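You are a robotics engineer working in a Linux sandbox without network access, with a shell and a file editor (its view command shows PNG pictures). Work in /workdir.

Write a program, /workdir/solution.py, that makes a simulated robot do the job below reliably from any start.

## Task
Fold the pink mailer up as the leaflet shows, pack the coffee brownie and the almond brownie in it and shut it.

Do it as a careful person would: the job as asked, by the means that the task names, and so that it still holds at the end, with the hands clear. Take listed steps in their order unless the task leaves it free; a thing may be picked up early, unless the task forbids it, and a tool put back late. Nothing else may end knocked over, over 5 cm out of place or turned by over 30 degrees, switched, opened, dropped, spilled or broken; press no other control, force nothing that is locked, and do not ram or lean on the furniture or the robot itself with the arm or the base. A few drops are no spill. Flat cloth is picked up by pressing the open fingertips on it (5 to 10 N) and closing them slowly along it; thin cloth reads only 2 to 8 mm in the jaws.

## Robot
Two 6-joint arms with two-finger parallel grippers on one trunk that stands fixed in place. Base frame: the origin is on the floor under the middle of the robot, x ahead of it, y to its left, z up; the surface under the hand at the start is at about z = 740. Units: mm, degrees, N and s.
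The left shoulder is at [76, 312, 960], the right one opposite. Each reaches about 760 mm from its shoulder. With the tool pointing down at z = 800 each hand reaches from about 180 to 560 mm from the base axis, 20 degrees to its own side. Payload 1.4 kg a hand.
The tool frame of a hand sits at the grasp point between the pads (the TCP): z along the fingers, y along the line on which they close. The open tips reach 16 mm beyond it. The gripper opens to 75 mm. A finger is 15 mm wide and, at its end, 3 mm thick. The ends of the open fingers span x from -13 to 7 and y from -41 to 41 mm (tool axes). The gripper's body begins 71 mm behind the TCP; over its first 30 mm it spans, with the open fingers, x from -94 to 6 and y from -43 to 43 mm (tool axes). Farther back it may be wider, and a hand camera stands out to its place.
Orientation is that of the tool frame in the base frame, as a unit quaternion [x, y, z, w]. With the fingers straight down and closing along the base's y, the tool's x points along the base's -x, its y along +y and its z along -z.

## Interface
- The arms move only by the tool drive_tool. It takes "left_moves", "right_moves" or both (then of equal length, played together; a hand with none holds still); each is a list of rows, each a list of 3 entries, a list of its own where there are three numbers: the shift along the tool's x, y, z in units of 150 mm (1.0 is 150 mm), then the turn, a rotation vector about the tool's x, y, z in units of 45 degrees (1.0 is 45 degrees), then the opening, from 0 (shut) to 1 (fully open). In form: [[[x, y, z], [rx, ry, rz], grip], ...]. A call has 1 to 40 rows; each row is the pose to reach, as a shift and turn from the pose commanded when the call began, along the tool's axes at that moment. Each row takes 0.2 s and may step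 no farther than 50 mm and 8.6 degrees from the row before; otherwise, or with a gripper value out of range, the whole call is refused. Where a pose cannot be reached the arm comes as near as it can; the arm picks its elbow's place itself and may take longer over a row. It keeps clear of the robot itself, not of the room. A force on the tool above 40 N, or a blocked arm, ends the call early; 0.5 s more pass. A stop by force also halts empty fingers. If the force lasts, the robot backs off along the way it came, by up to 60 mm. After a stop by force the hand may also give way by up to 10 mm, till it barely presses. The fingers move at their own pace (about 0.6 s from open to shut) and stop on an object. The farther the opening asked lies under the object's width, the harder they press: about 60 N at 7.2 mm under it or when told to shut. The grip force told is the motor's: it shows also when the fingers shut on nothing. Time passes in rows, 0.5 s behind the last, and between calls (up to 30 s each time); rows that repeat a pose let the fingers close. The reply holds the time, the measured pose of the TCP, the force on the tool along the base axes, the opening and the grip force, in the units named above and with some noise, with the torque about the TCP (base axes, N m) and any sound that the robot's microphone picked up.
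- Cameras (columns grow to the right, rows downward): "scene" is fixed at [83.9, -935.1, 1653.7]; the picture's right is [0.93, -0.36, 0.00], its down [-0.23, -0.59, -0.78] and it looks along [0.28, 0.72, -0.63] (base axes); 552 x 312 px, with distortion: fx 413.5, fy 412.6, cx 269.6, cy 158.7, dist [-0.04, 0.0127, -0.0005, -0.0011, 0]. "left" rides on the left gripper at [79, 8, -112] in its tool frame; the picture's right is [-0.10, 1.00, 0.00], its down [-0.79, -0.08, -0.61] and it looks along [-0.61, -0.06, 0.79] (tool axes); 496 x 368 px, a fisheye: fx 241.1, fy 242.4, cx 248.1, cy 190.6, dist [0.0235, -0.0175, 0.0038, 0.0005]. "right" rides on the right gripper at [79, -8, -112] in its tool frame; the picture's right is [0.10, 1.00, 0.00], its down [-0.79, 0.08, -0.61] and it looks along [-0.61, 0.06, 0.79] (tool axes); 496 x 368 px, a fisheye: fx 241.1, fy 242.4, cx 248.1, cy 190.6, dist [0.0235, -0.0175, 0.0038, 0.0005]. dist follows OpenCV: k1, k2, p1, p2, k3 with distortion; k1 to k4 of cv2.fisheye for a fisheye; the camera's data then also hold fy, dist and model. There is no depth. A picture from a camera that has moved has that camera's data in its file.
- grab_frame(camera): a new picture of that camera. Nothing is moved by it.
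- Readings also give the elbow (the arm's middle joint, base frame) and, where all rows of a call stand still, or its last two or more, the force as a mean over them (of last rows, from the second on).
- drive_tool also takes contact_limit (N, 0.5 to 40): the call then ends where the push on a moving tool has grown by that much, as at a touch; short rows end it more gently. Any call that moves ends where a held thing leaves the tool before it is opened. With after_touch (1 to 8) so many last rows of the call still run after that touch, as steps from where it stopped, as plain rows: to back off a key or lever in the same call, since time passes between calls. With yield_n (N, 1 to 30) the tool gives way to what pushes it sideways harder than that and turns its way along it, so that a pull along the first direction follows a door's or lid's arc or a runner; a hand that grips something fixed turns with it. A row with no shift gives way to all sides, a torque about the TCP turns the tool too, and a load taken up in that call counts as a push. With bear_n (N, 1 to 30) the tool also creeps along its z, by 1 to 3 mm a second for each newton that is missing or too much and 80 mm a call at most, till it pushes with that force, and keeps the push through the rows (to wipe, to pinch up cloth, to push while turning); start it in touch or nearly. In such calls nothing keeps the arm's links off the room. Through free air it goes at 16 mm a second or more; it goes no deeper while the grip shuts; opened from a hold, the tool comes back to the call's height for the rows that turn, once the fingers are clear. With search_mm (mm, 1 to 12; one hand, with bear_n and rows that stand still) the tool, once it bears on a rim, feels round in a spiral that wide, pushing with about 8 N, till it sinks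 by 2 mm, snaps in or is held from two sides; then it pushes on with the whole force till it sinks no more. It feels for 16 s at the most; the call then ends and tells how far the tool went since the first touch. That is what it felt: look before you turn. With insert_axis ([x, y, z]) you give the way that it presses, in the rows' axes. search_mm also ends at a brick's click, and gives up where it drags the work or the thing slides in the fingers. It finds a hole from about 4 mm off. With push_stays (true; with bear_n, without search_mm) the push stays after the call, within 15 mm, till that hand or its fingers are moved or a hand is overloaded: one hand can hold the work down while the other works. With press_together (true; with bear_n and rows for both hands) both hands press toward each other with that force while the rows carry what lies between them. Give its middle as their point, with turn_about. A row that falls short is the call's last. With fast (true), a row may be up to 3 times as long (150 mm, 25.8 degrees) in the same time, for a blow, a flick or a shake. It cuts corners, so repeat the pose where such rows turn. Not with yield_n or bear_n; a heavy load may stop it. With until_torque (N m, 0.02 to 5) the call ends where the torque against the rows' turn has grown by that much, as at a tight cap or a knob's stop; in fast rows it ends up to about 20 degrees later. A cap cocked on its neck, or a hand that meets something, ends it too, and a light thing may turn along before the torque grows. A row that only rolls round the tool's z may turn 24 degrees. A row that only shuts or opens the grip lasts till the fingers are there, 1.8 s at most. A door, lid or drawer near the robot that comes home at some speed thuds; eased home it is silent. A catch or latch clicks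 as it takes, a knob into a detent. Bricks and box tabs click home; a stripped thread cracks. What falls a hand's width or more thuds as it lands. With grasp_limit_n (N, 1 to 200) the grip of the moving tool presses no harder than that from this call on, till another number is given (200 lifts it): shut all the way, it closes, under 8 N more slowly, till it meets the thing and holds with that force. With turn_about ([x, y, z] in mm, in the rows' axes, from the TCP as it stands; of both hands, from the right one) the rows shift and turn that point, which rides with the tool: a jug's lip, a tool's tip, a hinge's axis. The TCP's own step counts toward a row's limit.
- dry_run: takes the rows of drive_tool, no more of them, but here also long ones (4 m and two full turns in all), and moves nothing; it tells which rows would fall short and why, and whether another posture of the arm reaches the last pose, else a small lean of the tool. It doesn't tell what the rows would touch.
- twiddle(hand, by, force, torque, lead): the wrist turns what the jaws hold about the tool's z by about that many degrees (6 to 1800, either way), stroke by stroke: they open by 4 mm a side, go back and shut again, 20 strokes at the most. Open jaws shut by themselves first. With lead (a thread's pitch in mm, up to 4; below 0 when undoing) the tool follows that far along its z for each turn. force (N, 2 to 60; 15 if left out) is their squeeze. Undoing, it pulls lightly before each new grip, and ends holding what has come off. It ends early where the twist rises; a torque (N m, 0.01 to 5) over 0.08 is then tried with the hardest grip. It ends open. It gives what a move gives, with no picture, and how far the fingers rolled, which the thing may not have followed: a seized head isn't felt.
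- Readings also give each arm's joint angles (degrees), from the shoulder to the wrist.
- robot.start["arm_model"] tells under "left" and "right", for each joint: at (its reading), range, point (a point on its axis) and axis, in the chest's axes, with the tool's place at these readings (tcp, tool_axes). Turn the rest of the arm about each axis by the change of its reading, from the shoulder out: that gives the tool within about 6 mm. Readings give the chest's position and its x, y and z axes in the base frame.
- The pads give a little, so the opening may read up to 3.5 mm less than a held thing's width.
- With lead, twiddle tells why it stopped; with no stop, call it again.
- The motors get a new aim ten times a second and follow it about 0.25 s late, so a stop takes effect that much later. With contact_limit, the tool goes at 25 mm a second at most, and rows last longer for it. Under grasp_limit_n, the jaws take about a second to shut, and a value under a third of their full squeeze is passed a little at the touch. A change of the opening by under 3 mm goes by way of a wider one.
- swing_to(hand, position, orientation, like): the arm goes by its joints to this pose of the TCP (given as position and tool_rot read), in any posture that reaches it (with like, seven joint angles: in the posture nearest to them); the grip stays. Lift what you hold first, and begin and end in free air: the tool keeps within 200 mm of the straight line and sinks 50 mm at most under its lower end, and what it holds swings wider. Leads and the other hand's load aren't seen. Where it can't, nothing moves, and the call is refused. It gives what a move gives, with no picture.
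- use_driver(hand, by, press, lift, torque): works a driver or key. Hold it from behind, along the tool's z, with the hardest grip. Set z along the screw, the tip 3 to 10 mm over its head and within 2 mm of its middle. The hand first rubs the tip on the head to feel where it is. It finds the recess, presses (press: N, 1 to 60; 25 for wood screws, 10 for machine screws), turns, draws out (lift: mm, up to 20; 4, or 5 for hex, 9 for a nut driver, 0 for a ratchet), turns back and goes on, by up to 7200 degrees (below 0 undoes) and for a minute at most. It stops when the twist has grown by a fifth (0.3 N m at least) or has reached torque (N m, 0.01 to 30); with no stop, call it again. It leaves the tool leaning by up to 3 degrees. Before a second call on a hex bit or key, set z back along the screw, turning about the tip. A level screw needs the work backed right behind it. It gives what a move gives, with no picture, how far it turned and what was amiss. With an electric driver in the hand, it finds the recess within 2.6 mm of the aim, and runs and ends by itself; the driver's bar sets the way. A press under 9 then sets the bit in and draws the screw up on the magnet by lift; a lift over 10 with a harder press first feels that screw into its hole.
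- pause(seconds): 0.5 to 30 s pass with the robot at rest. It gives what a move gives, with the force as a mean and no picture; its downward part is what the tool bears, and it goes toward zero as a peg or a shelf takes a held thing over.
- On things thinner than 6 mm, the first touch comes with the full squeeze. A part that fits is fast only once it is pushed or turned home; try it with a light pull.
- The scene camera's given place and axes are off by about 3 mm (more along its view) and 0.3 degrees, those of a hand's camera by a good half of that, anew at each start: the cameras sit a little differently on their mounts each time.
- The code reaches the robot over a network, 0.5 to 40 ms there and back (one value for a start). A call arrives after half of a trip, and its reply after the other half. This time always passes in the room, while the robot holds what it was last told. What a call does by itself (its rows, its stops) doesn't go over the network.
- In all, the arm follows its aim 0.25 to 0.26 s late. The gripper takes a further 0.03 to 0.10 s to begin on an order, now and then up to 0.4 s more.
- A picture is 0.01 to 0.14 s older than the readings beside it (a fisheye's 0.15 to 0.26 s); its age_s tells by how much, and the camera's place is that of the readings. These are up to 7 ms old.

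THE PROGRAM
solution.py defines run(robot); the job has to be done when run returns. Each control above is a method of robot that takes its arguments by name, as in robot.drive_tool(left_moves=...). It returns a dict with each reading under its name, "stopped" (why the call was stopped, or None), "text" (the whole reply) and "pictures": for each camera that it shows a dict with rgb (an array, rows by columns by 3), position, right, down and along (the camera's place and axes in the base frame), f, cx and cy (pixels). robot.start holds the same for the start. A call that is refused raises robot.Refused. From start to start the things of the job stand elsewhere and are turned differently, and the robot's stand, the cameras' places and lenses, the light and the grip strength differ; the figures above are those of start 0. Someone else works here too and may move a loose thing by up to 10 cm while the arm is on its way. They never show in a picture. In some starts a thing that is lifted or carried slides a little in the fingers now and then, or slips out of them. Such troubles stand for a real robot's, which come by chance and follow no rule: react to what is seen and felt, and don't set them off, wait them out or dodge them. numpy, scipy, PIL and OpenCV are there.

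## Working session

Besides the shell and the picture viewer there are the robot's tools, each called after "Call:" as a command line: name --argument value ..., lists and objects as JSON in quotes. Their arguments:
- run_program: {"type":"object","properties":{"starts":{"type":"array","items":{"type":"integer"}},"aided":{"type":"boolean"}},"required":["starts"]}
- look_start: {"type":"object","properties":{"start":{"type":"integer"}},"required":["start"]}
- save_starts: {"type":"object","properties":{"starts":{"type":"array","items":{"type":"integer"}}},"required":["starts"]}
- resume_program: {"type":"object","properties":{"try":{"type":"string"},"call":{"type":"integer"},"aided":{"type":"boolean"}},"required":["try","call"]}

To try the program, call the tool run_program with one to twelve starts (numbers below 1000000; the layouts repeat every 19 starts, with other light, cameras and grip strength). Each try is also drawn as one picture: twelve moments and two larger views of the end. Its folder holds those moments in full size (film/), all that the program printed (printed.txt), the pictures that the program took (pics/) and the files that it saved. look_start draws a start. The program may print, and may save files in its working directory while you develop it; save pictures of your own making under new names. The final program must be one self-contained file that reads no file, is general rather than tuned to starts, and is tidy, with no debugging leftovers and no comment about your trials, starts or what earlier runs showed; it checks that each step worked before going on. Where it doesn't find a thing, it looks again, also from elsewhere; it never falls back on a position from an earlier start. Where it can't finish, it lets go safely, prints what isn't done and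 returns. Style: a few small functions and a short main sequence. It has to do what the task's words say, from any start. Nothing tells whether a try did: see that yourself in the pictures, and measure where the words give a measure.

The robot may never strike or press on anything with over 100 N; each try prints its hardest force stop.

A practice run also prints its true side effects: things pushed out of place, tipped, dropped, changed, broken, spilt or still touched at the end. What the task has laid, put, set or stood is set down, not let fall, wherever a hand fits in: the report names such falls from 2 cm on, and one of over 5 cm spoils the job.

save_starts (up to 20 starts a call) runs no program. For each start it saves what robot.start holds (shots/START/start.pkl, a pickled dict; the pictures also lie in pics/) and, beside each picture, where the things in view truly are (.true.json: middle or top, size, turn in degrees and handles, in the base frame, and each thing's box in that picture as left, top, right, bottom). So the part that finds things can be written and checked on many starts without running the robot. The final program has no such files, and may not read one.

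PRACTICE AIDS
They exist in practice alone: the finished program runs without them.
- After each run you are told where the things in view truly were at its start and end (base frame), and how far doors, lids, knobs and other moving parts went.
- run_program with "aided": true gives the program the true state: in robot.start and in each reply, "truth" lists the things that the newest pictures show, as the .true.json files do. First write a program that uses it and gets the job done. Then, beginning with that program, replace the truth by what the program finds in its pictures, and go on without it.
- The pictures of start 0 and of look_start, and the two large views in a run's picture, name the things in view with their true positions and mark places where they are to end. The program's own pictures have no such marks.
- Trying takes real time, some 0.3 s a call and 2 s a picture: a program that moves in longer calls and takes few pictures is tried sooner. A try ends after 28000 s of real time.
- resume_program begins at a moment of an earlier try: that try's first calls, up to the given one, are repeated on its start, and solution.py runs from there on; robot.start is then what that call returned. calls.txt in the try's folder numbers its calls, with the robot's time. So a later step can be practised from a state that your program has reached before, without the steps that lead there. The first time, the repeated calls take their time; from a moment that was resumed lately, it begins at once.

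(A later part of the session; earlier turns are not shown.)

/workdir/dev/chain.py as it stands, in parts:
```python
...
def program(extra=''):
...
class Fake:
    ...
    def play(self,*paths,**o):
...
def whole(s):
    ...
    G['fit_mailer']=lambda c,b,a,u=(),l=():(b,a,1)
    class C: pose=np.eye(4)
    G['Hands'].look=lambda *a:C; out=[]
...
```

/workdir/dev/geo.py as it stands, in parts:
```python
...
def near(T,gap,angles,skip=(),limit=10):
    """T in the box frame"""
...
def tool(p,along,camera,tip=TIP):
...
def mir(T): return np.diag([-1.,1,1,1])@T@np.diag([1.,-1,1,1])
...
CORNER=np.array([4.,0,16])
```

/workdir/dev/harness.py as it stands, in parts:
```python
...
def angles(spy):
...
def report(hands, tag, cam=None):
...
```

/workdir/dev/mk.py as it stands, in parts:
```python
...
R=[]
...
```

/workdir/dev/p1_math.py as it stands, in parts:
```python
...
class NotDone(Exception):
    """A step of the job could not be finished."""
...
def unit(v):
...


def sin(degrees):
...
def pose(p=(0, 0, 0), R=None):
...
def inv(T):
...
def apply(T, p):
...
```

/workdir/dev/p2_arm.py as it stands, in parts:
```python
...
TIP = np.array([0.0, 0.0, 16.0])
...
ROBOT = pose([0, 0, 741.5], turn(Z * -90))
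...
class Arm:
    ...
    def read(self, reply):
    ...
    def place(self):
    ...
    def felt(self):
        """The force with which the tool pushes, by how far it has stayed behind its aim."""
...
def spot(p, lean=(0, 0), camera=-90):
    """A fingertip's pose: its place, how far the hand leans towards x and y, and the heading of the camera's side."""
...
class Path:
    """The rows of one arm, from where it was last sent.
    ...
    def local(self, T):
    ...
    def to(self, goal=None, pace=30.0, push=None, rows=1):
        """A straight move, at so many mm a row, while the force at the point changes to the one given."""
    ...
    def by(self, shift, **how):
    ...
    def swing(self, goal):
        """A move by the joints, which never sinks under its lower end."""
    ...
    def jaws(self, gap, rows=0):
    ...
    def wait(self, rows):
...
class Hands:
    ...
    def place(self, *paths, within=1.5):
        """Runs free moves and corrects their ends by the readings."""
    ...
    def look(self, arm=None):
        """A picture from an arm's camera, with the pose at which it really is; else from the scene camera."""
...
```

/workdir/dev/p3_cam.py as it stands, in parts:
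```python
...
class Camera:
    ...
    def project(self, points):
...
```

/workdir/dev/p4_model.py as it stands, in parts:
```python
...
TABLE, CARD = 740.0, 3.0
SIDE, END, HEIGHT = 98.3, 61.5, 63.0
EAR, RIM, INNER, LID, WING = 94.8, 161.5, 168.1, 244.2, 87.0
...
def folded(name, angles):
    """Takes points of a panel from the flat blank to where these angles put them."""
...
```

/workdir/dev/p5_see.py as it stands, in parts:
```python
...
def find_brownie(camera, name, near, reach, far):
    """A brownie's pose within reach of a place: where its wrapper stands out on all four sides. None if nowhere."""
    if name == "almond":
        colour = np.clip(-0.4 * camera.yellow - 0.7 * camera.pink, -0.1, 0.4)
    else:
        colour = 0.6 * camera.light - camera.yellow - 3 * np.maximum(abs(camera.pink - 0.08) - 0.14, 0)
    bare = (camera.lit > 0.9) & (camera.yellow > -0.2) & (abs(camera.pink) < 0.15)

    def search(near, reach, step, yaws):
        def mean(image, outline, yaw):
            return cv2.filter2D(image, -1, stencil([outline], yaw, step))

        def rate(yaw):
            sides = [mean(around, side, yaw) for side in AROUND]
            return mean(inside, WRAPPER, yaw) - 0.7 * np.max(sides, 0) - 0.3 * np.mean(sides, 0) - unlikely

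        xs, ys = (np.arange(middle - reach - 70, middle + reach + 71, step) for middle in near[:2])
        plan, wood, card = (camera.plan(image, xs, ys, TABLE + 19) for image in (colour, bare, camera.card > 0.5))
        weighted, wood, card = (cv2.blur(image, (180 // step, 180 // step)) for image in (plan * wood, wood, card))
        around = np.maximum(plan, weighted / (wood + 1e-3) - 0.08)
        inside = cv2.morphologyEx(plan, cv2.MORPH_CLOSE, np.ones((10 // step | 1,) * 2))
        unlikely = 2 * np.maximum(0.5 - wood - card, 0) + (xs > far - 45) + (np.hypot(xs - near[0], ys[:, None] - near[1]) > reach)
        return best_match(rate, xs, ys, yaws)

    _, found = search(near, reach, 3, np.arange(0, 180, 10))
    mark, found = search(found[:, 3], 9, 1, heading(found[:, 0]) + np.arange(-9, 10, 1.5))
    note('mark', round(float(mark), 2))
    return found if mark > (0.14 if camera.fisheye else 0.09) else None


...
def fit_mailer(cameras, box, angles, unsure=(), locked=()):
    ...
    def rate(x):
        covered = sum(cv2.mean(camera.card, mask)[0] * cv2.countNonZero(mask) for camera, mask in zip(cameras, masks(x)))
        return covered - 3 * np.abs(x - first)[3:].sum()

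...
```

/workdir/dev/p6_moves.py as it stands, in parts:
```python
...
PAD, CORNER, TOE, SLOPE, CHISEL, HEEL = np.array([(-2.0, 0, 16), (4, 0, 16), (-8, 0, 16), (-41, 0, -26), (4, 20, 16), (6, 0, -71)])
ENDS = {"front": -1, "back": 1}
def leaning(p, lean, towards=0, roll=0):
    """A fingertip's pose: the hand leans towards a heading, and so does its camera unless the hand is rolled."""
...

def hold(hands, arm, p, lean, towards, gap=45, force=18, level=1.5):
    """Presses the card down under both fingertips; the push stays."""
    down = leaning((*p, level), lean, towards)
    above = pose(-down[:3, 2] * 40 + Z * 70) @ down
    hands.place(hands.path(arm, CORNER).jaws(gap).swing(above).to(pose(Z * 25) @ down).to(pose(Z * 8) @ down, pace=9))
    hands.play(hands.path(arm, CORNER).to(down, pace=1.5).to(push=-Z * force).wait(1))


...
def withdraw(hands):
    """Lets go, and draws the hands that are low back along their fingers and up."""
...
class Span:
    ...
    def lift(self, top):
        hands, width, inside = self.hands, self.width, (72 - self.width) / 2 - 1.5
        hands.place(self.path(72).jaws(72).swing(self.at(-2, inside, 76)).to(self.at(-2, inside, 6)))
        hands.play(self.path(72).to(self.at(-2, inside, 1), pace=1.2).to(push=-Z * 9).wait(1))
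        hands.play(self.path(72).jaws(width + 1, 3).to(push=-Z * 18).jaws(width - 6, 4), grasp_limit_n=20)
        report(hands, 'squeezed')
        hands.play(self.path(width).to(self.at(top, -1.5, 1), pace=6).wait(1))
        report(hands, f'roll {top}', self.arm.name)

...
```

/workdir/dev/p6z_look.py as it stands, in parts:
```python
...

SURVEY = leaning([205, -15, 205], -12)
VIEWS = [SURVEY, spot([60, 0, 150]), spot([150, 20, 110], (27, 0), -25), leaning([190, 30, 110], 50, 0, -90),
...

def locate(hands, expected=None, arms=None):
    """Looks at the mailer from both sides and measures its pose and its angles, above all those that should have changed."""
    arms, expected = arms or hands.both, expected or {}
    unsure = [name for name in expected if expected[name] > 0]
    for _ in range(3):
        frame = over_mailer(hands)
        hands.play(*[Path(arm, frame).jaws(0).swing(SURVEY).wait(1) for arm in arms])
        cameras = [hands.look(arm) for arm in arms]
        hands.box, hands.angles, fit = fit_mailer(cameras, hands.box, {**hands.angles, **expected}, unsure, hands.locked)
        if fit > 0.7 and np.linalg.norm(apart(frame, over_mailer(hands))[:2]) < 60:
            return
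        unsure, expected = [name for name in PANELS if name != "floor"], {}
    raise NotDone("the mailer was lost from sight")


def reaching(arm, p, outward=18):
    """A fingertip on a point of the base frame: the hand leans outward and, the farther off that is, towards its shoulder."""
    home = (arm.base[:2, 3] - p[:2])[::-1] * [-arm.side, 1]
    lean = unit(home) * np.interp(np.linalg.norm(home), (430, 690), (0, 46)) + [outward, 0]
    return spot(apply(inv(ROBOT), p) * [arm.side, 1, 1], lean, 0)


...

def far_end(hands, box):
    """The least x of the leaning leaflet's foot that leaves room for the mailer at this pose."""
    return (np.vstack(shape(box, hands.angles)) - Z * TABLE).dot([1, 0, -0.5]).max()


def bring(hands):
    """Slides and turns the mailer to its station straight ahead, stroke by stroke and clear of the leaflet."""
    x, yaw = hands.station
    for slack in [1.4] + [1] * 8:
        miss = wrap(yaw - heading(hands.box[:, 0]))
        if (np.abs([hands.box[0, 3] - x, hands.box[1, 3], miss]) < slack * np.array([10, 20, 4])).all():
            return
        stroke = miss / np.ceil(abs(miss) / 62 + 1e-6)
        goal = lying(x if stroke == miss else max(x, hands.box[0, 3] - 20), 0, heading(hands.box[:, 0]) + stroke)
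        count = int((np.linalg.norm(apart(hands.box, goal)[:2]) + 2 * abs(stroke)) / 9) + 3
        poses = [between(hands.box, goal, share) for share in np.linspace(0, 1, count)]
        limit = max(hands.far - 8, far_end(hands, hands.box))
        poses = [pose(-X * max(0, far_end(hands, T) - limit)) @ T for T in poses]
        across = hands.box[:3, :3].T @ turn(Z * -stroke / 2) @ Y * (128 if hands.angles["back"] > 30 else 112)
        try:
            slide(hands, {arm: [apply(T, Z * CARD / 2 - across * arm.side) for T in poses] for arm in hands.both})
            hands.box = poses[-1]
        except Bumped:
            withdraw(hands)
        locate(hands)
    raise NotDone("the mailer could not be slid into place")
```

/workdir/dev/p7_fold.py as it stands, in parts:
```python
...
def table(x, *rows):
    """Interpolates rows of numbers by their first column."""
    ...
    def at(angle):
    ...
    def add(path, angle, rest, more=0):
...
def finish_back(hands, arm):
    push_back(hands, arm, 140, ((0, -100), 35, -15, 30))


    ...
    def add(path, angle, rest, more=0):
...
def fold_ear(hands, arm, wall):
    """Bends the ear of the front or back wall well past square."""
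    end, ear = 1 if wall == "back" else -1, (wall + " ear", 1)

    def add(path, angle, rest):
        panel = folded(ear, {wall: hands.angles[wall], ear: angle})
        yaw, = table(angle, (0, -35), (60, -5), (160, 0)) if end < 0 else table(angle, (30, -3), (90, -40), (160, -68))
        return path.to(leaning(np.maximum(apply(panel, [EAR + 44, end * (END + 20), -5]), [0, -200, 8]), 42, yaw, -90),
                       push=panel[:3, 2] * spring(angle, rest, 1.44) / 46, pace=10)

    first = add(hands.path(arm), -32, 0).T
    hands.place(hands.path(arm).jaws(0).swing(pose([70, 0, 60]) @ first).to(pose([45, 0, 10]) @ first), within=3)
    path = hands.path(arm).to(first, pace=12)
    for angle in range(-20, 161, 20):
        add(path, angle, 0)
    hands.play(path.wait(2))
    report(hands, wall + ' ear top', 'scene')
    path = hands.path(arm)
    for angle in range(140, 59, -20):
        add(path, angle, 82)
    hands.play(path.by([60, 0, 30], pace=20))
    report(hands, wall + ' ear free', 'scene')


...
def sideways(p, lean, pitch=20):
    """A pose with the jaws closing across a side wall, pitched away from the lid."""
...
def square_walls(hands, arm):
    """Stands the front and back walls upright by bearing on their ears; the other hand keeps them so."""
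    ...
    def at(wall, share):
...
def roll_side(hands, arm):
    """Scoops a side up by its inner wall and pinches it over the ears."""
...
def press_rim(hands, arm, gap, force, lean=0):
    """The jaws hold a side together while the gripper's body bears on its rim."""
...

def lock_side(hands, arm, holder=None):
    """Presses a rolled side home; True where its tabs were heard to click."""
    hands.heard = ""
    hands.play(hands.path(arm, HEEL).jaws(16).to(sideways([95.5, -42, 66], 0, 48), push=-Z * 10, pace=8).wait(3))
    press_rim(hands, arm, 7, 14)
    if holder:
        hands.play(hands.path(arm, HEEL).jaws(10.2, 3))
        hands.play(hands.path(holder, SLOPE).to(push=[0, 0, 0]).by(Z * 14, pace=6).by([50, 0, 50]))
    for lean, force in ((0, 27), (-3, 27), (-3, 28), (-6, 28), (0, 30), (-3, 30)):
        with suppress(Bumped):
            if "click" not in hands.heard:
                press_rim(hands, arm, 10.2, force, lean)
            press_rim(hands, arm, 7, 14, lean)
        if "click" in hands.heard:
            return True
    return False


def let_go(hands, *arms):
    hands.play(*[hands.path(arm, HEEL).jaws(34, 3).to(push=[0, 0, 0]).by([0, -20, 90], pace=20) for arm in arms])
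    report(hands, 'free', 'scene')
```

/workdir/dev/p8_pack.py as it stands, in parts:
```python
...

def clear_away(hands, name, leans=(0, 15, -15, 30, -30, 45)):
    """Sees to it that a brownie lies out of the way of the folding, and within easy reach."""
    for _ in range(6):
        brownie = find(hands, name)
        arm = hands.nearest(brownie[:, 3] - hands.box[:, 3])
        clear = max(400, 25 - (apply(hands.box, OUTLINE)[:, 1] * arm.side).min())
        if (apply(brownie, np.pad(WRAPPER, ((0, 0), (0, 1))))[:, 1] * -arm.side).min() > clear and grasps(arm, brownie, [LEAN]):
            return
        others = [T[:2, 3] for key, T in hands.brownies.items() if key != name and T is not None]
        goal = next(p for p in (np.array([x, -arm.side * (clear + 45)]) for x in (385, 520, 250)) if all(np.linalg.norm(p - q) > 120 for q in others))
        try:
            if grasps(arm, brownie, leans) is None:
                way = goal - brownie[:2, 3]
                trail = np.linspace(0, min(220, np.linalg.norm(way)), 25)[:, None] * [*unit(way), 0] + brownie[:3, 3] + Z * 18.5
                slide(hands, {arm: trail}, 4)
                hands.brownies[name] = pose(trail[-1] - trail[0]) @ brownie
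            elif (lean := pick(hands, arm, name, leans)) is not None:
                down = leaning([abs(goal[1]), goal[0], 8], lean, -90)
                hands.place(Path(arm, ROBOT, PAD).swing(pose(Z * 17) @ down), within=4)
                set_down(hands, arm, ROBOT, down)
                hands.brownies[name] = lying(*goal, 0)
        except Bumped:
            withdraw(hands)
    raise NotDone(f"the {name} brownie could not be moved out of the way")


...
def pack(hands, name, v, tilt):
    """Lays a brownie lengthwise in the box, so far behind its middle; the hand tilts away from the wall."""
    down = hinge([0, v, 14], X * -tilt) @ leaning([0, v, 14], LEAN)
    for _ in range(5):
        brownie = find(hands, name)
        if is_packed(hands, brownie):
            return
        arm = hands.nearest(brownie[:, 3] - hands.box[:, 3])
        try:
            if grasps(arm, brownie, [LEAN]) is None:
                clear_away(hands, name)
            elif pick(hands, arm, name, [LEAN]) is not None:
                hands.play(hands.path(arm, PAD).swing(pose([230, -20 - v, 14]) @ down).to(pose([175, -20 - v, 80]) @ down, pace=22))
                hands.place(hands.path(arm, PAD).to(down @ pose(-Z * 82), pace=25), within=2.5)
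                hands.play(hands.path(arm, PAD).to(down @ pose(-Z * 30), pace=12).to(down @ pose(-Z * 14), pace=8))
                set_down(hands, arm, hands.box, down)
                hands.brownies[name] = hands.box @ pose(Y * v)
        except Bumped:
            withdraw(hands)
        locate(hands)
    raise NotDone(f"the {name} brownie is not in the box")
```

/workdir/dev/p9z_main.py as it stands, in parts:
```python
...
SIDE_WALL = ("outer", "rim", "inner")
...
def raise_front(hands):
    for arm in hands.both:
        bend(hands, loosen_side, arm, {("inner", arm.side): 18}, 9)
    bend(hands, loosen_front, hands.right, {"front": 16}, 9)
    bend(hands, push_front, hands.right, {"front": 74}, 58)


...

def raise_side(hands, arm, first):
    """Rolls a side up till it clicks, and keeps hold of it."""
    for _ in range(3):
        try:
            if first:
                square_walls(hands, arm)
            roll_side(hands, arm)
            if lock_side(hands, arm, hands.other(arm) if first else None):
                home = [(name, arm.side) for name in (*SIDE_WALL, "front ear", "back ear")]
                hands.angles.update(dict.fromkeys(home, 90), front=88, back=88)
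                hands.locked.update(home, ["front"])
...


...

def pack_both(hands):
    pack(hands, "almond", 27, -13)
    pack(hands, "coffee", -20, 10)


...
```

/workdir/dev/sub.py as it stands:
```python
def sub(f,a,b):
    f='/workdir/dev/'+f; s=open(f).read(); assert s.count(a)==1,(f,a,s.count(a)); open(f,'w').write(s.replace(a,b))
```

```bash
cd /workdir/dev; cp -r ../dev ../old/dev_1930 2>/dev/null; cat > ed1.py <<'E'
from sub import sub
# survey
sub('p6z_look.py','SURVEY = leaning([205, -15, 205], -12)','SURVEY = leaning([150, -15, 215], 33)\nSHUT_JAWS = np.array([(4, 0, 21), (4, 42, -60), (4, -42, -60)])')
sub('p6z_look.py','''def locate(hands, expected=None, arms=None):
    """Looks at the mailer from both sides and measures its pose and its angles, above all those that should have changed."""
    arms, expected = arms or hands.both, expected or {}
''','''def locate(hands, expected=None):
    """Looks at the mailer from both sides and measures its pose and its angles, above all those that should have changed."""
    expected = expected or {}
''')
sub('p6z_look.py','''swing(SURVEY).wait(1) for arm in arms])
        cameras = [hands.look(arm) for arm in arms]
''','''swing(SURVEY).wait(1) for arm in hands.both])
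        cameras = [hands.look(arm) for arm in hands.both]
        for arm, camera in zip(hands.both, cameras):
            cv2.fillConvexPoly(camera.card, np.int32(camera.project(apply(arm.place, SHUT_JAWS))), 0)
''')
sub('p5_see.py','return covered - 3 * np.abs(x - first)[3:].sum()','return covered - 3 * np.abs(x - first)[3:].sum() - 1000 * np.maximum(-8 - x[3:], 0).sum()')
# slide
s=open('p6z_look.py').read(); a=s.index('def reaching'); b=s.index('def far_end')
s=s[:a]+'''def reaching(arm, p):
    """A fingertip on a point of the base frame: the hand leans outward, away from the trunk, and far off towards its shoulder."""
    home = (arm.base[:2, 3] - p[:2])[::-1] * [-arm.side, 1]
    far = np.interp(np.linalg.norm(home), (430, 690), (0, 1))
    lean = unit(home) * 46 * far + [18 * (1 - far), np.clip((300 - p[0]) / 4, 0, 20)]
    return spot(apply(inv(ROBOT), p) * [arm.side, 1, 1], lean, 0)


def slide(hands, trails, force=5):
    """Presses a fingertip on the first point of each arm's trail and draws what is under it along, pulling harder while it lags."""
    def ends(step):
        return [step(Path(arm), reaching(arm, trail[0])) for arm, trail in trails.items()]

    hands.place(*ends(lambda path, T: path.jaws(0).swing(pose([20, 0, 90]) @ T).to(pose(Z * 25) @ T).to(pose(Z * 8) @ T, pace=9)), within=3)
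    hands.play(*ends(lambda path, T: path.to(T, pace=1.5).to(push=-Z * force).wait(1)))
    count, more = len(next(iter(trails.values()))), dict.fromkeys(trails, 0)
    for first in range(1, count + 20, 4):
        paths = [Path(arm) for arm in trails]
        for path in paths:
            for i in np.unique(np.minimum(range(first, first + 4), count - 1)):
                before, T = (reaching(path.arm, p) for p in trails[path.arm][i - 1:i + 1])
                step = (T - before)[:3, 3]
                path.to(T, push=more[path.arm] + force * (0.5 * step / (np.linalg.norm(step) + 0.2) - Z))
        hands.play(*[path.wait(1) for path in paths])
        for path in paths:
            more[path.arm] += 0.8 * (path.arm.felt() - path.arm.push) @ path.frame[:3, :3] * [1, 1, 0]
        report(hands, f'slid {first}/{count}')
        if first + 4 >= count and max(np.linalg.norm((path.T - path.local(path.arm.place))[:2, 3]) for path in paths) < 3:
            break
    paths = [Path(arm) for arm in trails]
    hands.play(*[path.to(path.local(path.arm.place), push=-Z * force).to(push=[0, 0, 0]).by([20, 0, 90]) for path in paths])


'''+s[b:]; open('p6z_look.py','w').write(s)
sub('p6z_look.py','apply(T, Z * CARD / 2 - across * arm.side)','apply(T, Z * CARD - across * arm.side)')
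sub('p6z_look.py','np.array([10, 20, 4])','np.array([10, 20, 4.5])')
# span, holder
sub('p6_moves.py','self.at(top, -1.5, 1), pace=6).wait(1))','self.at(top, -1.5, 1), push=-Z * 11 / sin(top), pace=6).wait(1))')
sub('p6_moves.py','gap=45, force=18,','gap=45, force=17,')
sub('p7_fold.py','((0, -100), 35, -15, 30)','((0, -100), 45, -22, 30)')
# ears
sub('p7_fold.py','''    end, ear = 1 if wall == "back" else -1, (wall + " ear", 1)
''','''    end, ear, high = ENDS[wall], (wall + " ear", 1), 35 if hands.angles[wall] > 86 else 20
''')
sub('p7_fold.py','end * (END + 20), -5]','end * (END + high), -5]')
sub('p7_fold.py','''    first = add(hands.path(arm), -32, 0).T
''','''    rest = hands.angles[ear[0], arm.side] * (high > 20)
    sweep = np.linspace(0.7 * rest - 32, 160, 10)
    first = add(hands.path(arm), sweep[0], rest).T
''')
sub('p7_fold.py','''    for angle in range(-20, 161, 20):
        add(path, angle, 0)
''','''    for angle in sweep:
        add(path, angle, rest)
''')
# lock
s=open('p7_fold.py').read(); a=s.index('def lock_side'); b=s.index('def let_go')
s=s[:a]+'''def take_side(hands, arm):
    """Holds the box by a side that is home."""
    above = pose(Z * 70) @ sideways([95.5, -42, 66], 0, 48)
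    hands.place(hands.path(arm, HEEL).jaws(36).swing(pose([10, 0, 40]) @ above).to(above), within=2.5)
    hands.play(hands.path(arm, HEEL).by(-Z * 64, pace=10).by(-Z * 6, pace=3).jaws(12, 3))
    press_rim(hands, arm, 8, 13)


def lock_side(hands, arm, holder):
    """Presses a rolled side home, with the jaws firm and light by turns; True where its tabs were heard to click."""
    hands.heard = ""
    hands.play(hands.path(arm, HEEL).jaws(16).to(sideways([95.5, -42, 66], 0, 48), push=-Z * 10, pace=8).wait(3))
    press_rim(hands, arm, 7, 14)
    if holder:
        with suppress(Bumped):
            press_rim(hands, arm, 10.2, 25, -2)
        hands.play(hands.path(holder, SLOPE).to(push=[0, 0, 0], rows=10).by(Z * 14, pace=3).by([50, 0, 50]))
    for lean, force in ((-3, 27), (-6, 28), (-3, 29.5), (-6, 30), (0, 28), (-3, 30), (-9, 30)) * 2:
        with suppress(Bumped):
            press_rim(hands, arm, 7, 14, lean)
            if "click" in hands.heard:
                return True
            press_rim(hands, arm, 10.2, force, lean)
    return "click" in hands.heard


'''+s[b:]; open('p7_fold.py','w').write(s)
s=open('p9z_main.py').read(); a=s.index('def raise_side('); b=s.index('def pack_both')
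s=s[:a]+'''def raise_side(hands, arm):
    """Rolls a side up till it clicks, while the other hand holds the far ears or the far side."""
    other, second = hands.other(arm), bool(hands.locked)
    for _ in range(3):
        try:
            take_side(hands, other) if second else square_walls(hands, arm)
            hands.angles.update(front=88, back=88)
            fold_ear(hands, arm, "back")
            roll_side(hands, arm)
            home = lock_side(hands, arm, None if second else other)
            let_go(hands, arm, *[other] * second)
        except Bumped:
            home = False
            withdraw(hands)
        if home:
            names = [(name, arm.side) for name in (*SIDE_WALL, "front ear", "back ear")]
            hands.angles.update(dict.fromkeys(names, 90))
            hands.locked.update(names, ["front"])
            return locate(hands)
        locate(hands, {(name, arm.side): 60 for name in SIDE_WALL})
    raise NotDone(f"the {arm.name} side wall did not click home")


def raise_sides(hands):
    raise_side(hands, hands.right)
    raise_side(hands, hands.left)


'''+s[b:]; open('p9z_main.py','w').write(s)
sub('p9z_main.py','''"almond", 27, -13)
    pack(hands, "coffee", -20, 10)''','''"almond", 31, -14)
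    pack(hands, "coffee", -19, 3)''')
sub('p9z_main.py','{("inner", arm.side): 18}, 9)','{("inner", arm.side): 16}, 10)')
# packing
sub('p8_pack.py','''.to(down @ pose(-Z * 82), pace=25), within=2.5)
                hands.play(hands.path(arm, PAD).to(down @ pose(-Z * 30), pace=12).to(down @ pose(-Z * 14), pace=8))
''','''.to(pose([17, -9, 80]) @ down, pace=25), within=2.5)
                hands.play(hands.path(arm, PAD).to(pose([5, -8, 22]) @ down, pace=12).to(pose([2, -4, 8]) @ down, pace=5))
''')
sub('p8_pack.py','''                way = goal - brownie[:2, 3]
                trail = np.linspace(0, min(220, np.linalg.norm(way)), 25)[:, None] * [*unit(way), 0] + brownie[:3, 3] + Z * 18.5
                slide(hands, {arm: trail}, 4)
                hands.brownies[name] = pose(trail[-1] - trail[0]) @ brownie
''','''                rake(hands, arm, name)
''')
sub('p8_pack.py','''def clear_away(''','''def rake(hands, arm, name):
    """Hooks a fingertip behind a brownie that is too far off to be taken, and draws it towards the shoulder."""
    brownie = hands.brownies[name]
    away = unit((brownie - arm.base)[:3, 3] * [1, 1, 0])
    behind = brownie[:3, 3] + away * (16 + 1 / (abs(away @ brownie[:3, :2]) / [52, 20]).max()) + Z * 7
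    slide(hands, {arm: behind - np.arange(0, 140, 9)[:, None] * away}, 3)
    hands.brownies[name] = pose(-away * 120) @ brownie


def clear_away(''')
E
python3 ed1.py; time python3 chain.py 17 16 9 2 14
```

```text
multiprocessing.pool.RemoteTraceback: 
"""
Traceback (most recent call last):
  File "/workdir/dev/chain.py", line 57, in whole
    try: step(h)
         ~~~~^^^
  File "prog", line 1382, in clear_table
  File "prog", line 839, in locate
AttributeError: type object 'C' has no attribute 'card'
"""

The above exception was the direct cause of the following exception:

Traceback (most recent call last):
  File "/workdir/dev/chain.py", line 65, in <module>
    for l in p.imap(whole,map(int,sys.argv[1:])): print(l)
             ~~~~~~^^^^^^^^^^^^^^^^^^^^^^^^^^^^^
AttributeError: type object 'C' has no attribute 'card'

real	0m2.999s
user	0m5.057s
sys	0m0.197s
```

```bash
cd /workdir/dev; cat > ed2.py <<'E'
from sub import sub
sub('chain.py','class C: pose=np.eye(4)','class C: pose=np.eye(4); card=np.zeros((9,9),np.float32); project=lambda p:p[:,:2]*0')
sub('p9z_main.py','''    for _ in range(3):
        try:
            take_side''','''    for _ in range(3):
        hands.heard = ""
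        try:
            take_side''')
sub('p9z_main.py','''            home = lock_side(hands, arm, None if second else other)
''','''            lock_side(hands, arm, None if second else other)
''')
sub('p9z_main.py','''            home = False
''','')
sub('p9z_main.py','        if home:','        if "click" in hands.heard:')
sub('p7_fold.py','''by turns; True where its tabs were heard to click."""
    hands.heard = ""
''','''by turns, till its tabs are heard to click."""
''')
sub('p7_fold.py','''                return True
''','''                return
''')
sub('p7_fold.py','''    return "click" in hands.heard
''','')
E
python3 ed2.py; time python3 chain.py 17 16 9 2 14 12
```

```text
17 F700 t672

16 F817 t684
   clear_table t55 limit=-2@slide:6.5/8
9 F592 t703
   raise_back t43 trunk=26@hold:4.8/12
   turn_ears t76 far+1 
2 F704 t680

14 F768 t686

12 F613 t702

real	0m28.007s
user	0m53.862s
sys	0m0.213s
```

```bash
cd /workdir/dev; python3 - <<'E'
from sub import sub
sub('p6z_look.py','(430, 690), (0, 1))','(420, 710), (0, 1))'); sub('p6z_look.py','unit(home) * 46 * far','unit(home) * 52 * far')
E
cat > t1.py <<'E'
from geo import *
from chain import program
P=program(); leaning=P['leaning']; table=P['table']
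A={'front':70,'back':90,**{(k,s):85 for k in('front ear','back ear') for s in(1,-1)},('inner',1):18}
for front in (65,90):
  A['front']=front
  for angle in np.linspace(24,160,6):
    ear=('back ear',1); panel=folded(ear,{'back':88,ear:angle}); yaw,=table(angle,(30,-3),(90,-40),(160,-68))
    T=leaning(apply(panel,[EAR+44,END+35,-5]),42,yaw,-90)@pose(-TIP)
    print(front,round(angle),near(T,0,{**A,ear:angle},limit=14))
for lean,tow in((35,-15),(45,-22)):
  T=mir(leaning((0,-100,1.5),lean,tow)@pose(-CORNER))
  print(lean,[(b,near(T,30,{'back':b},skip=('front',('front ear',-1),'floor',('outer',-1)),limit=3)) for b in(120,125,130,135,140)],near(T,30,{},limit=20))
E
python3 t1.py; python3 chain.py 16
```

```text
65 24 {'back earR': 'finger0'}
65 51 {'back earR': 'finger-0'}
65 78 {'back earR': 'finger-1'}
65 106 {'back earR': 'finger-1'}
65 133 {'front earR': 'finger0', 'back earR': 'finger-0', 'wingR': 'body14'}
65 160 {'back': 'finger12', 'front earR': 'body4', 'back earR': 'finger-0', 'wingR': 'body10'}
90 24 {'back earR': 'finger0'}
90 51 {'back earR': 'finger-0'}
90 78 {'back earR': 'finger-1'}
90 106 {'front earR': 'finger4', 'back earR': 'finger-1'}
90 133 {'front earR': 'finger6', 'back earR': 'finger-0', 'wingR': 'body14'}
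90 160 {'back': 'finger12', 'front earR': 'body10', 'back earR': 'finger-0', 'wingR': 'body10'}
35 [(120, {}), (125, {}), (130, {'lid': 'body-0', 'tuck': 'body-1'}), (135, {'lid': 'body-1', 'tuck': 'body-1'}), (140, {'lid': 'body-1', 'tuck': 'body-1'})] {'floor': 'finger19', 'front': 'finger-0'}
45 [(120, {}), (125, {}), (130, {'lid': 'finger0', 'tuck': 'body-1'}), (135, {'lid': 'body-1', 'tuck': 'body-1'}), (140, {'lid': 'finger-1', 'tuck': 'body-1'})] {'floor': 'finger20', 'front': 'finger0', 'table': 'finger20'}
16 F817 t684
```

```bash
cd /workdir/dev; cat > t1.py <<'E'
from geo import *
from chain import program
P=program(); leaning=P['leaning']; table=P['table']
A={'front':88,'back':88,**{(k,s):88 for k in('front ear','back ear') for s in(1,-1)},('inner',1):18}
for high,lean,r in((35,42,44),(40,42,42),(42,38,40),(42,42,40),(45,42,38),(42,46,40)):
  out=[]
  for angle in (90,106,120,133,146,160):
    ear=('back ear',1); panel=folded(ear,{'back':88,ear:angle}); yaw,=table(angle,(30,-3),(90,-40),(160,-68))
    T=leaning(apply(panel,[EAR+r,END+high,-5]),lean,yaw,-90)@pose(-TIP)
    out.append(' '.join(f'{k[:7]}:{v}' for k,v in near(T,0,{**A,ear:angle},skip=(ear,'back'),limit=14).items()))
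  print(high,lean,r,out)
E
python3 t1.py
```

```text
35 42 44 ['', 'front e:finger5', 'front e:finger5', 'front e:finger6', 'front e:finger8', 'front e:body9 wingR:finger14']
40 42 42 ['', 'front e:finger9', 'front e:finger10', 'front e:finger11', 'front e:finger13', 'wingR:finger13']
42 38 40 ['', 'front e:finger13 wingR:finger13', 'wingR:body12', 'wingR:finger10', 'wingR:finger9', 'wingR:finger7']
42 42 40 ['', 'front e:finger12', 'front e:finger12', 'front e:finger14', 'wingR:finger14', 'wingR:finger12']
45 42 38 ['', '', '', '', 'wingR:finger13', 'wingR:finger12']
42 46 40 ['', 'front e:finger10', 'front e:finger10', 'front e:finger10', 'front e:finger9', 'front e:body9']
```

```bash
cd /workdir/dev; python3 - <<'E'
from sub import sub
sub('p7_fold.py','''    end, ear, high = ENDS[wall], (wall + " ear", 1), 35 if hands.angles[wall] > 86 else 20
''','''    end, ear = ENDS[wall], (wall + " ear", 1)
    reach, high, rest = (40, 42, 75) if hands.angles[wall] > 86 else (44, 20, 0)
''')
sub('p7_fold.py','''    rest = hands.angles[ear[0], arm.side] * (high > 20)
''','')
sub('p7_fold.py','[EAR + 44, end','[EAR + reach, end')
sub('p7_fold.py','1.44) / 46','1.44) / (reach + 2)')
sub('p5_see.py','(0.14 if camera.fisheye else 0.09)','(0.14 if camera.fisheye and reach > 200 else 0.09)')
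E
cd ..; python3 dev/mk.py all
```

```text
(no output)
```

Call:
run_program --starts '[0,2,3,5,6,7,8,9,12,13,16,18]' --aided true

```text
start 0: the program ran to its end; ended at 1092 s after 531 calls; force stops 2, the hardest at 40 N; side effects: none; picture: runs/049_start0/film.png
truly, at the start (base frame, mm): pink mailer middle [400.0, 2.0, 741.0], turned -54.0 degrees; coffee brownie middle [579.0, 377.0, 750.0], turned 87.0 degrees; pink mailer inside top [404.0, 4.0, 743.0], turned -54.0 degrees; almond brownie middle [368.0, -315.0, 750.0], turned -88.0 degrees; pink mailer front wall middle [325.0, -53.0, 741.0], turned to 0.0 degrees (shut 90.0, open 0.0); pink mailer right front ear middle [398.0, -151.0, 741.0], turned to -0.0 degrees (shut 90.0, open 0.0); pink mailer right outer wall middle [476.0, -104.0, 741.0], turned to 0.0 degrees (shut 90.0, open 0.0); pink mailer left front ear middle [254.0, 47.0, 741.0], turned to -0.0 degrees (shut 90.0, open 0.0); pink mailer right wall top middle [497.0, -132.0, 741.0], turned to 0.0 degrees (shut 90.0, open 0.0); pink mailer right inner wall middle [517.0, -160.0, 741.0], turned to 0.0 degrees (shut 90.0, open 0.0); pink mailer left outer wall middle [324.0, 107.0, 741.0], turned to 0.0 degrees (shut 90.0, open 0.0); pink mailer back wall middle [476.0, 56.0, 741.0], turned to -0.0 degrees (shut 90.0, open 0.0); pink mailer right back ear middle [546.0, -44.0, 741.0], turned to 0.0 degrees (shut 90.0, open 0.0); pink mailer left wall top middle [304.0, 135.0, 741.0], turned to 0.0 degrees (shut 90.0, open 0.0); pink mailer left inner wall middle [284.0, 163.0, 741.0], turned to 0.0 degrees (shut 90.0, open 0.0); pink mailer left back ear middle [403.0, 155.0, 741.0], turned to 0.0 degrees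 (shut 90.0, open 0.0)
truly, at the end (base frame, mm): pink mailer left wall top middle [450.0, 80.0, 805.0], turned to 88.8 degrees (shut 90.0, open 0.0); pink mailer right wall top middle [459.0, -110.0, 805.0], turned to 88.7 degrees (shut 90.0, open 0.0); pink mailer right front ear middle [422.0, -112.0, 774.0], turned to 89.5 degrees (shut 90.0, open 0.0); pink mailer left lid wing middle [451.0, 72.0, 779.0], turned to 89.0 degrees (shut 90.0, open 0.0); pink mailer left outer wall middle [450.0, 83.0, 773.0], turned to 89.6 degrees (shut 90.0, open 0.0); pink mailer right lid wing middle [459.0, -102.0, 779.0], turned to 89.0 degrees (shut 90.0, open 0.0); pink mailer left inner wall middle [450.0, 76.0, 774.0], turned to 90.5 degrees (shut 90.0, open 0.0); pink mailer right outer wall middle [459.0, -113.0, 773.0], turned to 89.6 degrees (shut 90.0, open 0.0); pink mailer right inner wall middle [458.0, -106.0, 774.0], turned to 90.7 degrees (shut 90.0, open 0.0); pink mailer lid middle [455.0, -15.0, 802.0], turned to 91.1 degrees (shut 90.0, open 0.0); pink mailer front wall middle [390.0, -18.0, 773.0], turned to 84.4 degrees (shut 90.0, open 0.0); pink mailer tuck flap middle [396.0, -18.0, 772.0], turned to 88.3 degrees (shut 90.0, open 0.0); pink mailer back wall middle [515.0, -12.0, 773.0], turned to 91.1 degrees (shut 90.0, open 0.0); leaflet middle [793.0, 53.0, 873.0], turned -90.0 degrees
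truly, parts that move: pink mailer front wall turns from 90 (shut) to 0 (open) degrees: 0 at the start, 0 to 141.5 on the way, 84.4 at the end; pink mailer right front ear turns from 90 (shut) to 0 (open) degrees: -0 at the start, -13.5 to 172 on the way, 89.5 at the end; pink mailer right outer wall turns from 90 (shut) to 0 (open) degrees: 0 at the start, -0.1 to 90.4 on the way, 89.6 at the end; pink mailer left front ear turns from 90 (shut) to 0 (open) degrees: -0 at the start, -13.5 to 164.6 on the way, 89.5 at the end; pink mailer right wall top turns from 90 (shut) to 0 (open) degrees: 0 at the start, -1.9 to 89.3 on the way, 88.7 at the end; pink mailer right inner wall turns from 90 (shut) to 0 (open) degrees: 0 at the start, 0 to 111.3 on the way, 90.7 at the end; pink mailer left outer wall turns from 90 (shut) to 0 (open) degrees: 0 at the start, -0.2 to 90.5 on the way, 89.6 at the end; pink mailer back wall turns from 90 (shut) to 0 (open) degrees: -0 at the start, -0 to 136.8 on the way, 91.1 at the end

start 2: the program ran to its end; ended at 939 s after 438 calls; force stops 0; side effects: none; picture: runs/049_start2/film.png
truly, at the start (base frame, mm): pink mailer middle [471.0, 151.0, 741.0], turned -177.0 degrees; coffee brownie middle [480.0, 472.0, 750.0], turned -114.0 degrees; pink mailer inside top [471.0, 147.0, 743.0], turned -177.0 degrees; almond brownie middle [557.0, -247.0, 750.0], turned -86.0 degrees; pink mailer tuck flap middle [485.0, -121.0, 741.0], turned to -0.0 degrees (shut 90.0, open 0.0); pink mailer right front ear middle [343.0, 236.0, 741.0], turned to -0.0 degrees (shut 90.0, open 0.0); pink mailer right lid wing middle [370.0, -40.0, 741.0], turned to 0.0 degrees (shut 90.0, open 0.0); pink mailer front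 wall middle [466.0, 244.0, 741.0], turned to 0.0 degrees (shut 90.0, open 0.0)
truly, at the end (base frame, mm): pink mailer middle [229.0, -190.0, 795.0], turned -80.0 degrees; coffee brownie middle [480.0, 474.0, 750.0], turned -114.0 degrees; pink mailer inside top [232.0, -190.0, 792.0], turned -80.0 degrees; almond brownie middle [387.0, -442.0, 750.0], turned 0.0 degrees; pink mailer right front ear middle [243.0, -285.0, 878.0], turned to 88.6 degrees (shut 90.0, open 0.0); pink mailer front wall middle [200.0, -196.0, 880.0], turned to 30.5 degrees (shut 90.0, open 0.0); pink mailer left front ear middle [207.0, -89.0, 879.0], turned to 70.3 degrees (shut 90.0, open 0.0); pink mailer right inner wall middle [321.0, -344.0, 831.0], turned to 2.5 degrees (shut 90.0, open 0.0); pink mailer right outer wall middle [268.0, -307.0, 805.0], turned to 41.6 degrees (shut 90.0, open 0.0); pink mailer right back ear middle [305.0, -273.0, 769.0], turned to 89.6 degrees (shut 90.0, open 0.0); pink mailer left inner wall middle [203.0, 5.0, 801.0], turned to 18.6 degrees (shut 90.0, open 0.0); pink mailer back wall middle [290.0, -179.0, 742.0], turned to 60.9 degrees (shut 90.0, open 0.0); pink mailer lid middle [380.0, -163.0, 742.0], turned to -0.6 degrees (shut 90.0, open 0.0); pink mailer left back ear middle [270.0, -79.0, 769.0], turned to 74.8 degrees (shut 90.0, open 0.0); pink mailer right lid wing middle [400.0, -272.0, 742.0], turned to 1.2 degrees (shut 90.0, open 0.0); pink mailer left wall top middle [200.0, -28.0, 796.0], turned to 0.2 degrees (shut 90.0, open 0.0)
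truly, parts that move: pink mailer tuck flap turns from 90 (shut) to 0 (open) degrees: -0 at the start, -0 to 1.9 on the way, 1 at the end; pink mailer right front ear turns from 90 (shut) to 0 (open) degrees: -0 at the start, -14.2 to 172 on the way, 88.6 at the end; pink mailer right lid wing turns from 90 (shut) to 0 (open) degrees: 0 at the start, -0.9 to 1.3 on the way, 1.2 at the end; pink mailer front wall turns from 90 (shut) to 0 (open) degrees: 0 at the start, -0.3 to 141.8 on the way, 30.5 at the end; pink mailer right inner wall turns from 90 (shut) to 0 (open) degrees: 0 at the start, -12.5 to 46.3 on the way, 2.5 at the end; pink mailer right wall top turns from 90 (shut) to 0 (open) degrees: 0 at the start, -8.7 to 26.6 on the way, 10.5 at the end; pink mailer right outer wall turns from 90 (shut) to 0 (open) degrees: 0 at the start, -0.1 to 82.9 on the way, 41.6 at the end; pink mailer right back ear turns from 90 (shut) to 0 (open) degrees: 0 at the start, -0.7 to 172 on the way, 89.6 at the end
NotDone('the right side wall did not click home')

start 3: the program ran to its end; ended at 263 s after 159 calls; force stops 0; side effects: none; picture: runs/049_start3/film.png
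truly, at the start (base frame, mm): pink mailer middle [332.0, 41.0, 741.0], turned -109.0 degrees; coffee brownie middle [382.0, 381.0, 750.0], turned -10.0 degrees; pink mailer inside top [336.0, 40.0, 743.0], turned -109.0 degrees; almond brownie middle [248.0, -312.0, 750.0], turned -37.0 degrees; pink mailer right outer wall middle [290.0, -82.0, 741.0], turned to 0.0 degrees (shut 90.0, open 0.0); pink mailer right wall top middle [279.0, -115.0, 741.0], turned to 0.0 degrees (shut 90.0, open 0.0); pink mailer right back ear middle [379.0, -104.0, 741.0], turned to 0.0 degrees (shut 90.0, open 0.0); pink mailer right inner wall middle [268.0, -147.0, 741.0], turned to 0.0 degrees (shut 90.0, open 0.0); pink mailer right front ear middle [206.0, -45.0, 741.0], turned to -0.0 degrees (shut 90.0, open 0.0); pink mailer back wall middle [420.0, 11.0, 741.0], turned to -0.0 degrees (shut 90.0, open 0.0); pink mailer right lid wing middle [472.0, -123.0, 741.0], turned to 0.0 degrees (shut 90.0, open 0.0); pink mailer front wall middle [245.0, 71.0, 741.0], turned to 0.0 degrees (shut 90.0, open 0.0); pink mailer left front ear middle [285.0, 187.0, 741.0], turned to -0.0 degrees (shut 90.0, open 0.0); pink mailer lid middle [507.0, -19.0, 741.0], turned to -0.0 degrees (shut 90.0, open 0.0); pink mailer left outer wall middle [375.0, 164.0, 741.0], turned to 0.0 degrees (shut 90.0, open 0.0); pink mailer left wall top middle [386.0, 197.0, 741.0], turned to 0.0 degrees (shut 90.0, open 0.0)
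truly, at the end (base frame, mm): pink mailer middle [332.0, 41.0, 741.0], turned -109.0 degrees; coffee brownie middle [382.0, 381.0, 750.0], turned -10.0 degrees; pink mailer inside top [336.0, 40.0, 743.0], turned -109.0 degrees; almond brownie middle [401.0, -451.0, 750.0], turned -8.0 degrees; pink mailer left inner wall middle [397.0, 230.0, 741.0], turned to 0.0 degrees (shut 90.0, open 0.0); pink mailer left wall top middle [386.0, 197.0, 741.0], turned to 0.0 degrees (shut 90.0, open 0.0); pink mailer left outer wall middle [375.0, 164.0, 741.0], turned to 0.0 degrees (shut 90.0, open 0.0); pink mailer left front ear middle [285.0, 187.0, 741.0], turned to -0.0 degrees (shut 90.0, open 0.0); pink mailer left back ear middle [459.0, 127.0, 741.0], turned to 0.0 degrees (shut 90.0, open 0.0); pink mailer left lid wing middle [544.0, 85.0, 741.0], turned to 0.0 degrees (shut 90.0, open 0.0); pink mailer front wall middle [245.0, 71.0, 741.0], turned to 0.0 degrees (shut 90.0, open 0.0); pink mailer back wall middle [420.0, 11.0, 741.0], turned to -0.0 degrees (shut 90.0, open 0.0); pink mailer right inner wall middle [268.0, -147.0, 741.0], turned to 0.0 degrees (shut 90.0, open 0.0); pink mailer right lid wing middle [472.0, -123.0, 741.0], turned to 0.0 degrees (shut 90.0, open 0.0); pink mailer right back ear middle [379.0, -104.0, 741.0], turned to 0.0 degrees (shut 90.0, open 0.0); pink mailer right wall top middle [279.0, -115.0, 741.0], turned to 0.0 degrees (shut 90.0, open 0.0)
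truly, parts that move: pink mailer right outer wall turns from 90 (shut) to 0 (open) degrees: 0 at the start, 0 to 0 on the way, 0 at the end; pink mailer right wall top turns from 90 (shut) to 0 (open) degrees: 0 at the start, 0 to 0 on the way, 0 at the end; pink mailer right back ear turns from 90 (shut) to 0 (open) degrees: 0 at the start, 0 to 0 on the way, 0 at the end; pink mailer right inner wall turns from 90 (shut) to 0 (open) degrees: 0 at the start, 0 to 0 on the way, 0 at the end; pink mailer right front ear turns from 90 (shut) to 0 (open) degrees: -0 at the start, -0 to -0 on the way, -0 at the end; pink mailer back wall turns from 90 (shut) to 0 (open) degrees: -0 at the start, -0 to -0 on the way, -0 at the end; pink mailer right lid wing turns from 90 (shut) to 0 (open) degrees: 0 at the start, 0 to 0 on the way, 0 at the end; pink mailer front wall turns from 90 (shut) to 0 (open) degrees: 0 at the start, 0 to 0 on the way, 0 at the end
NotDone('the coffee brownie could not be moved out of the way')

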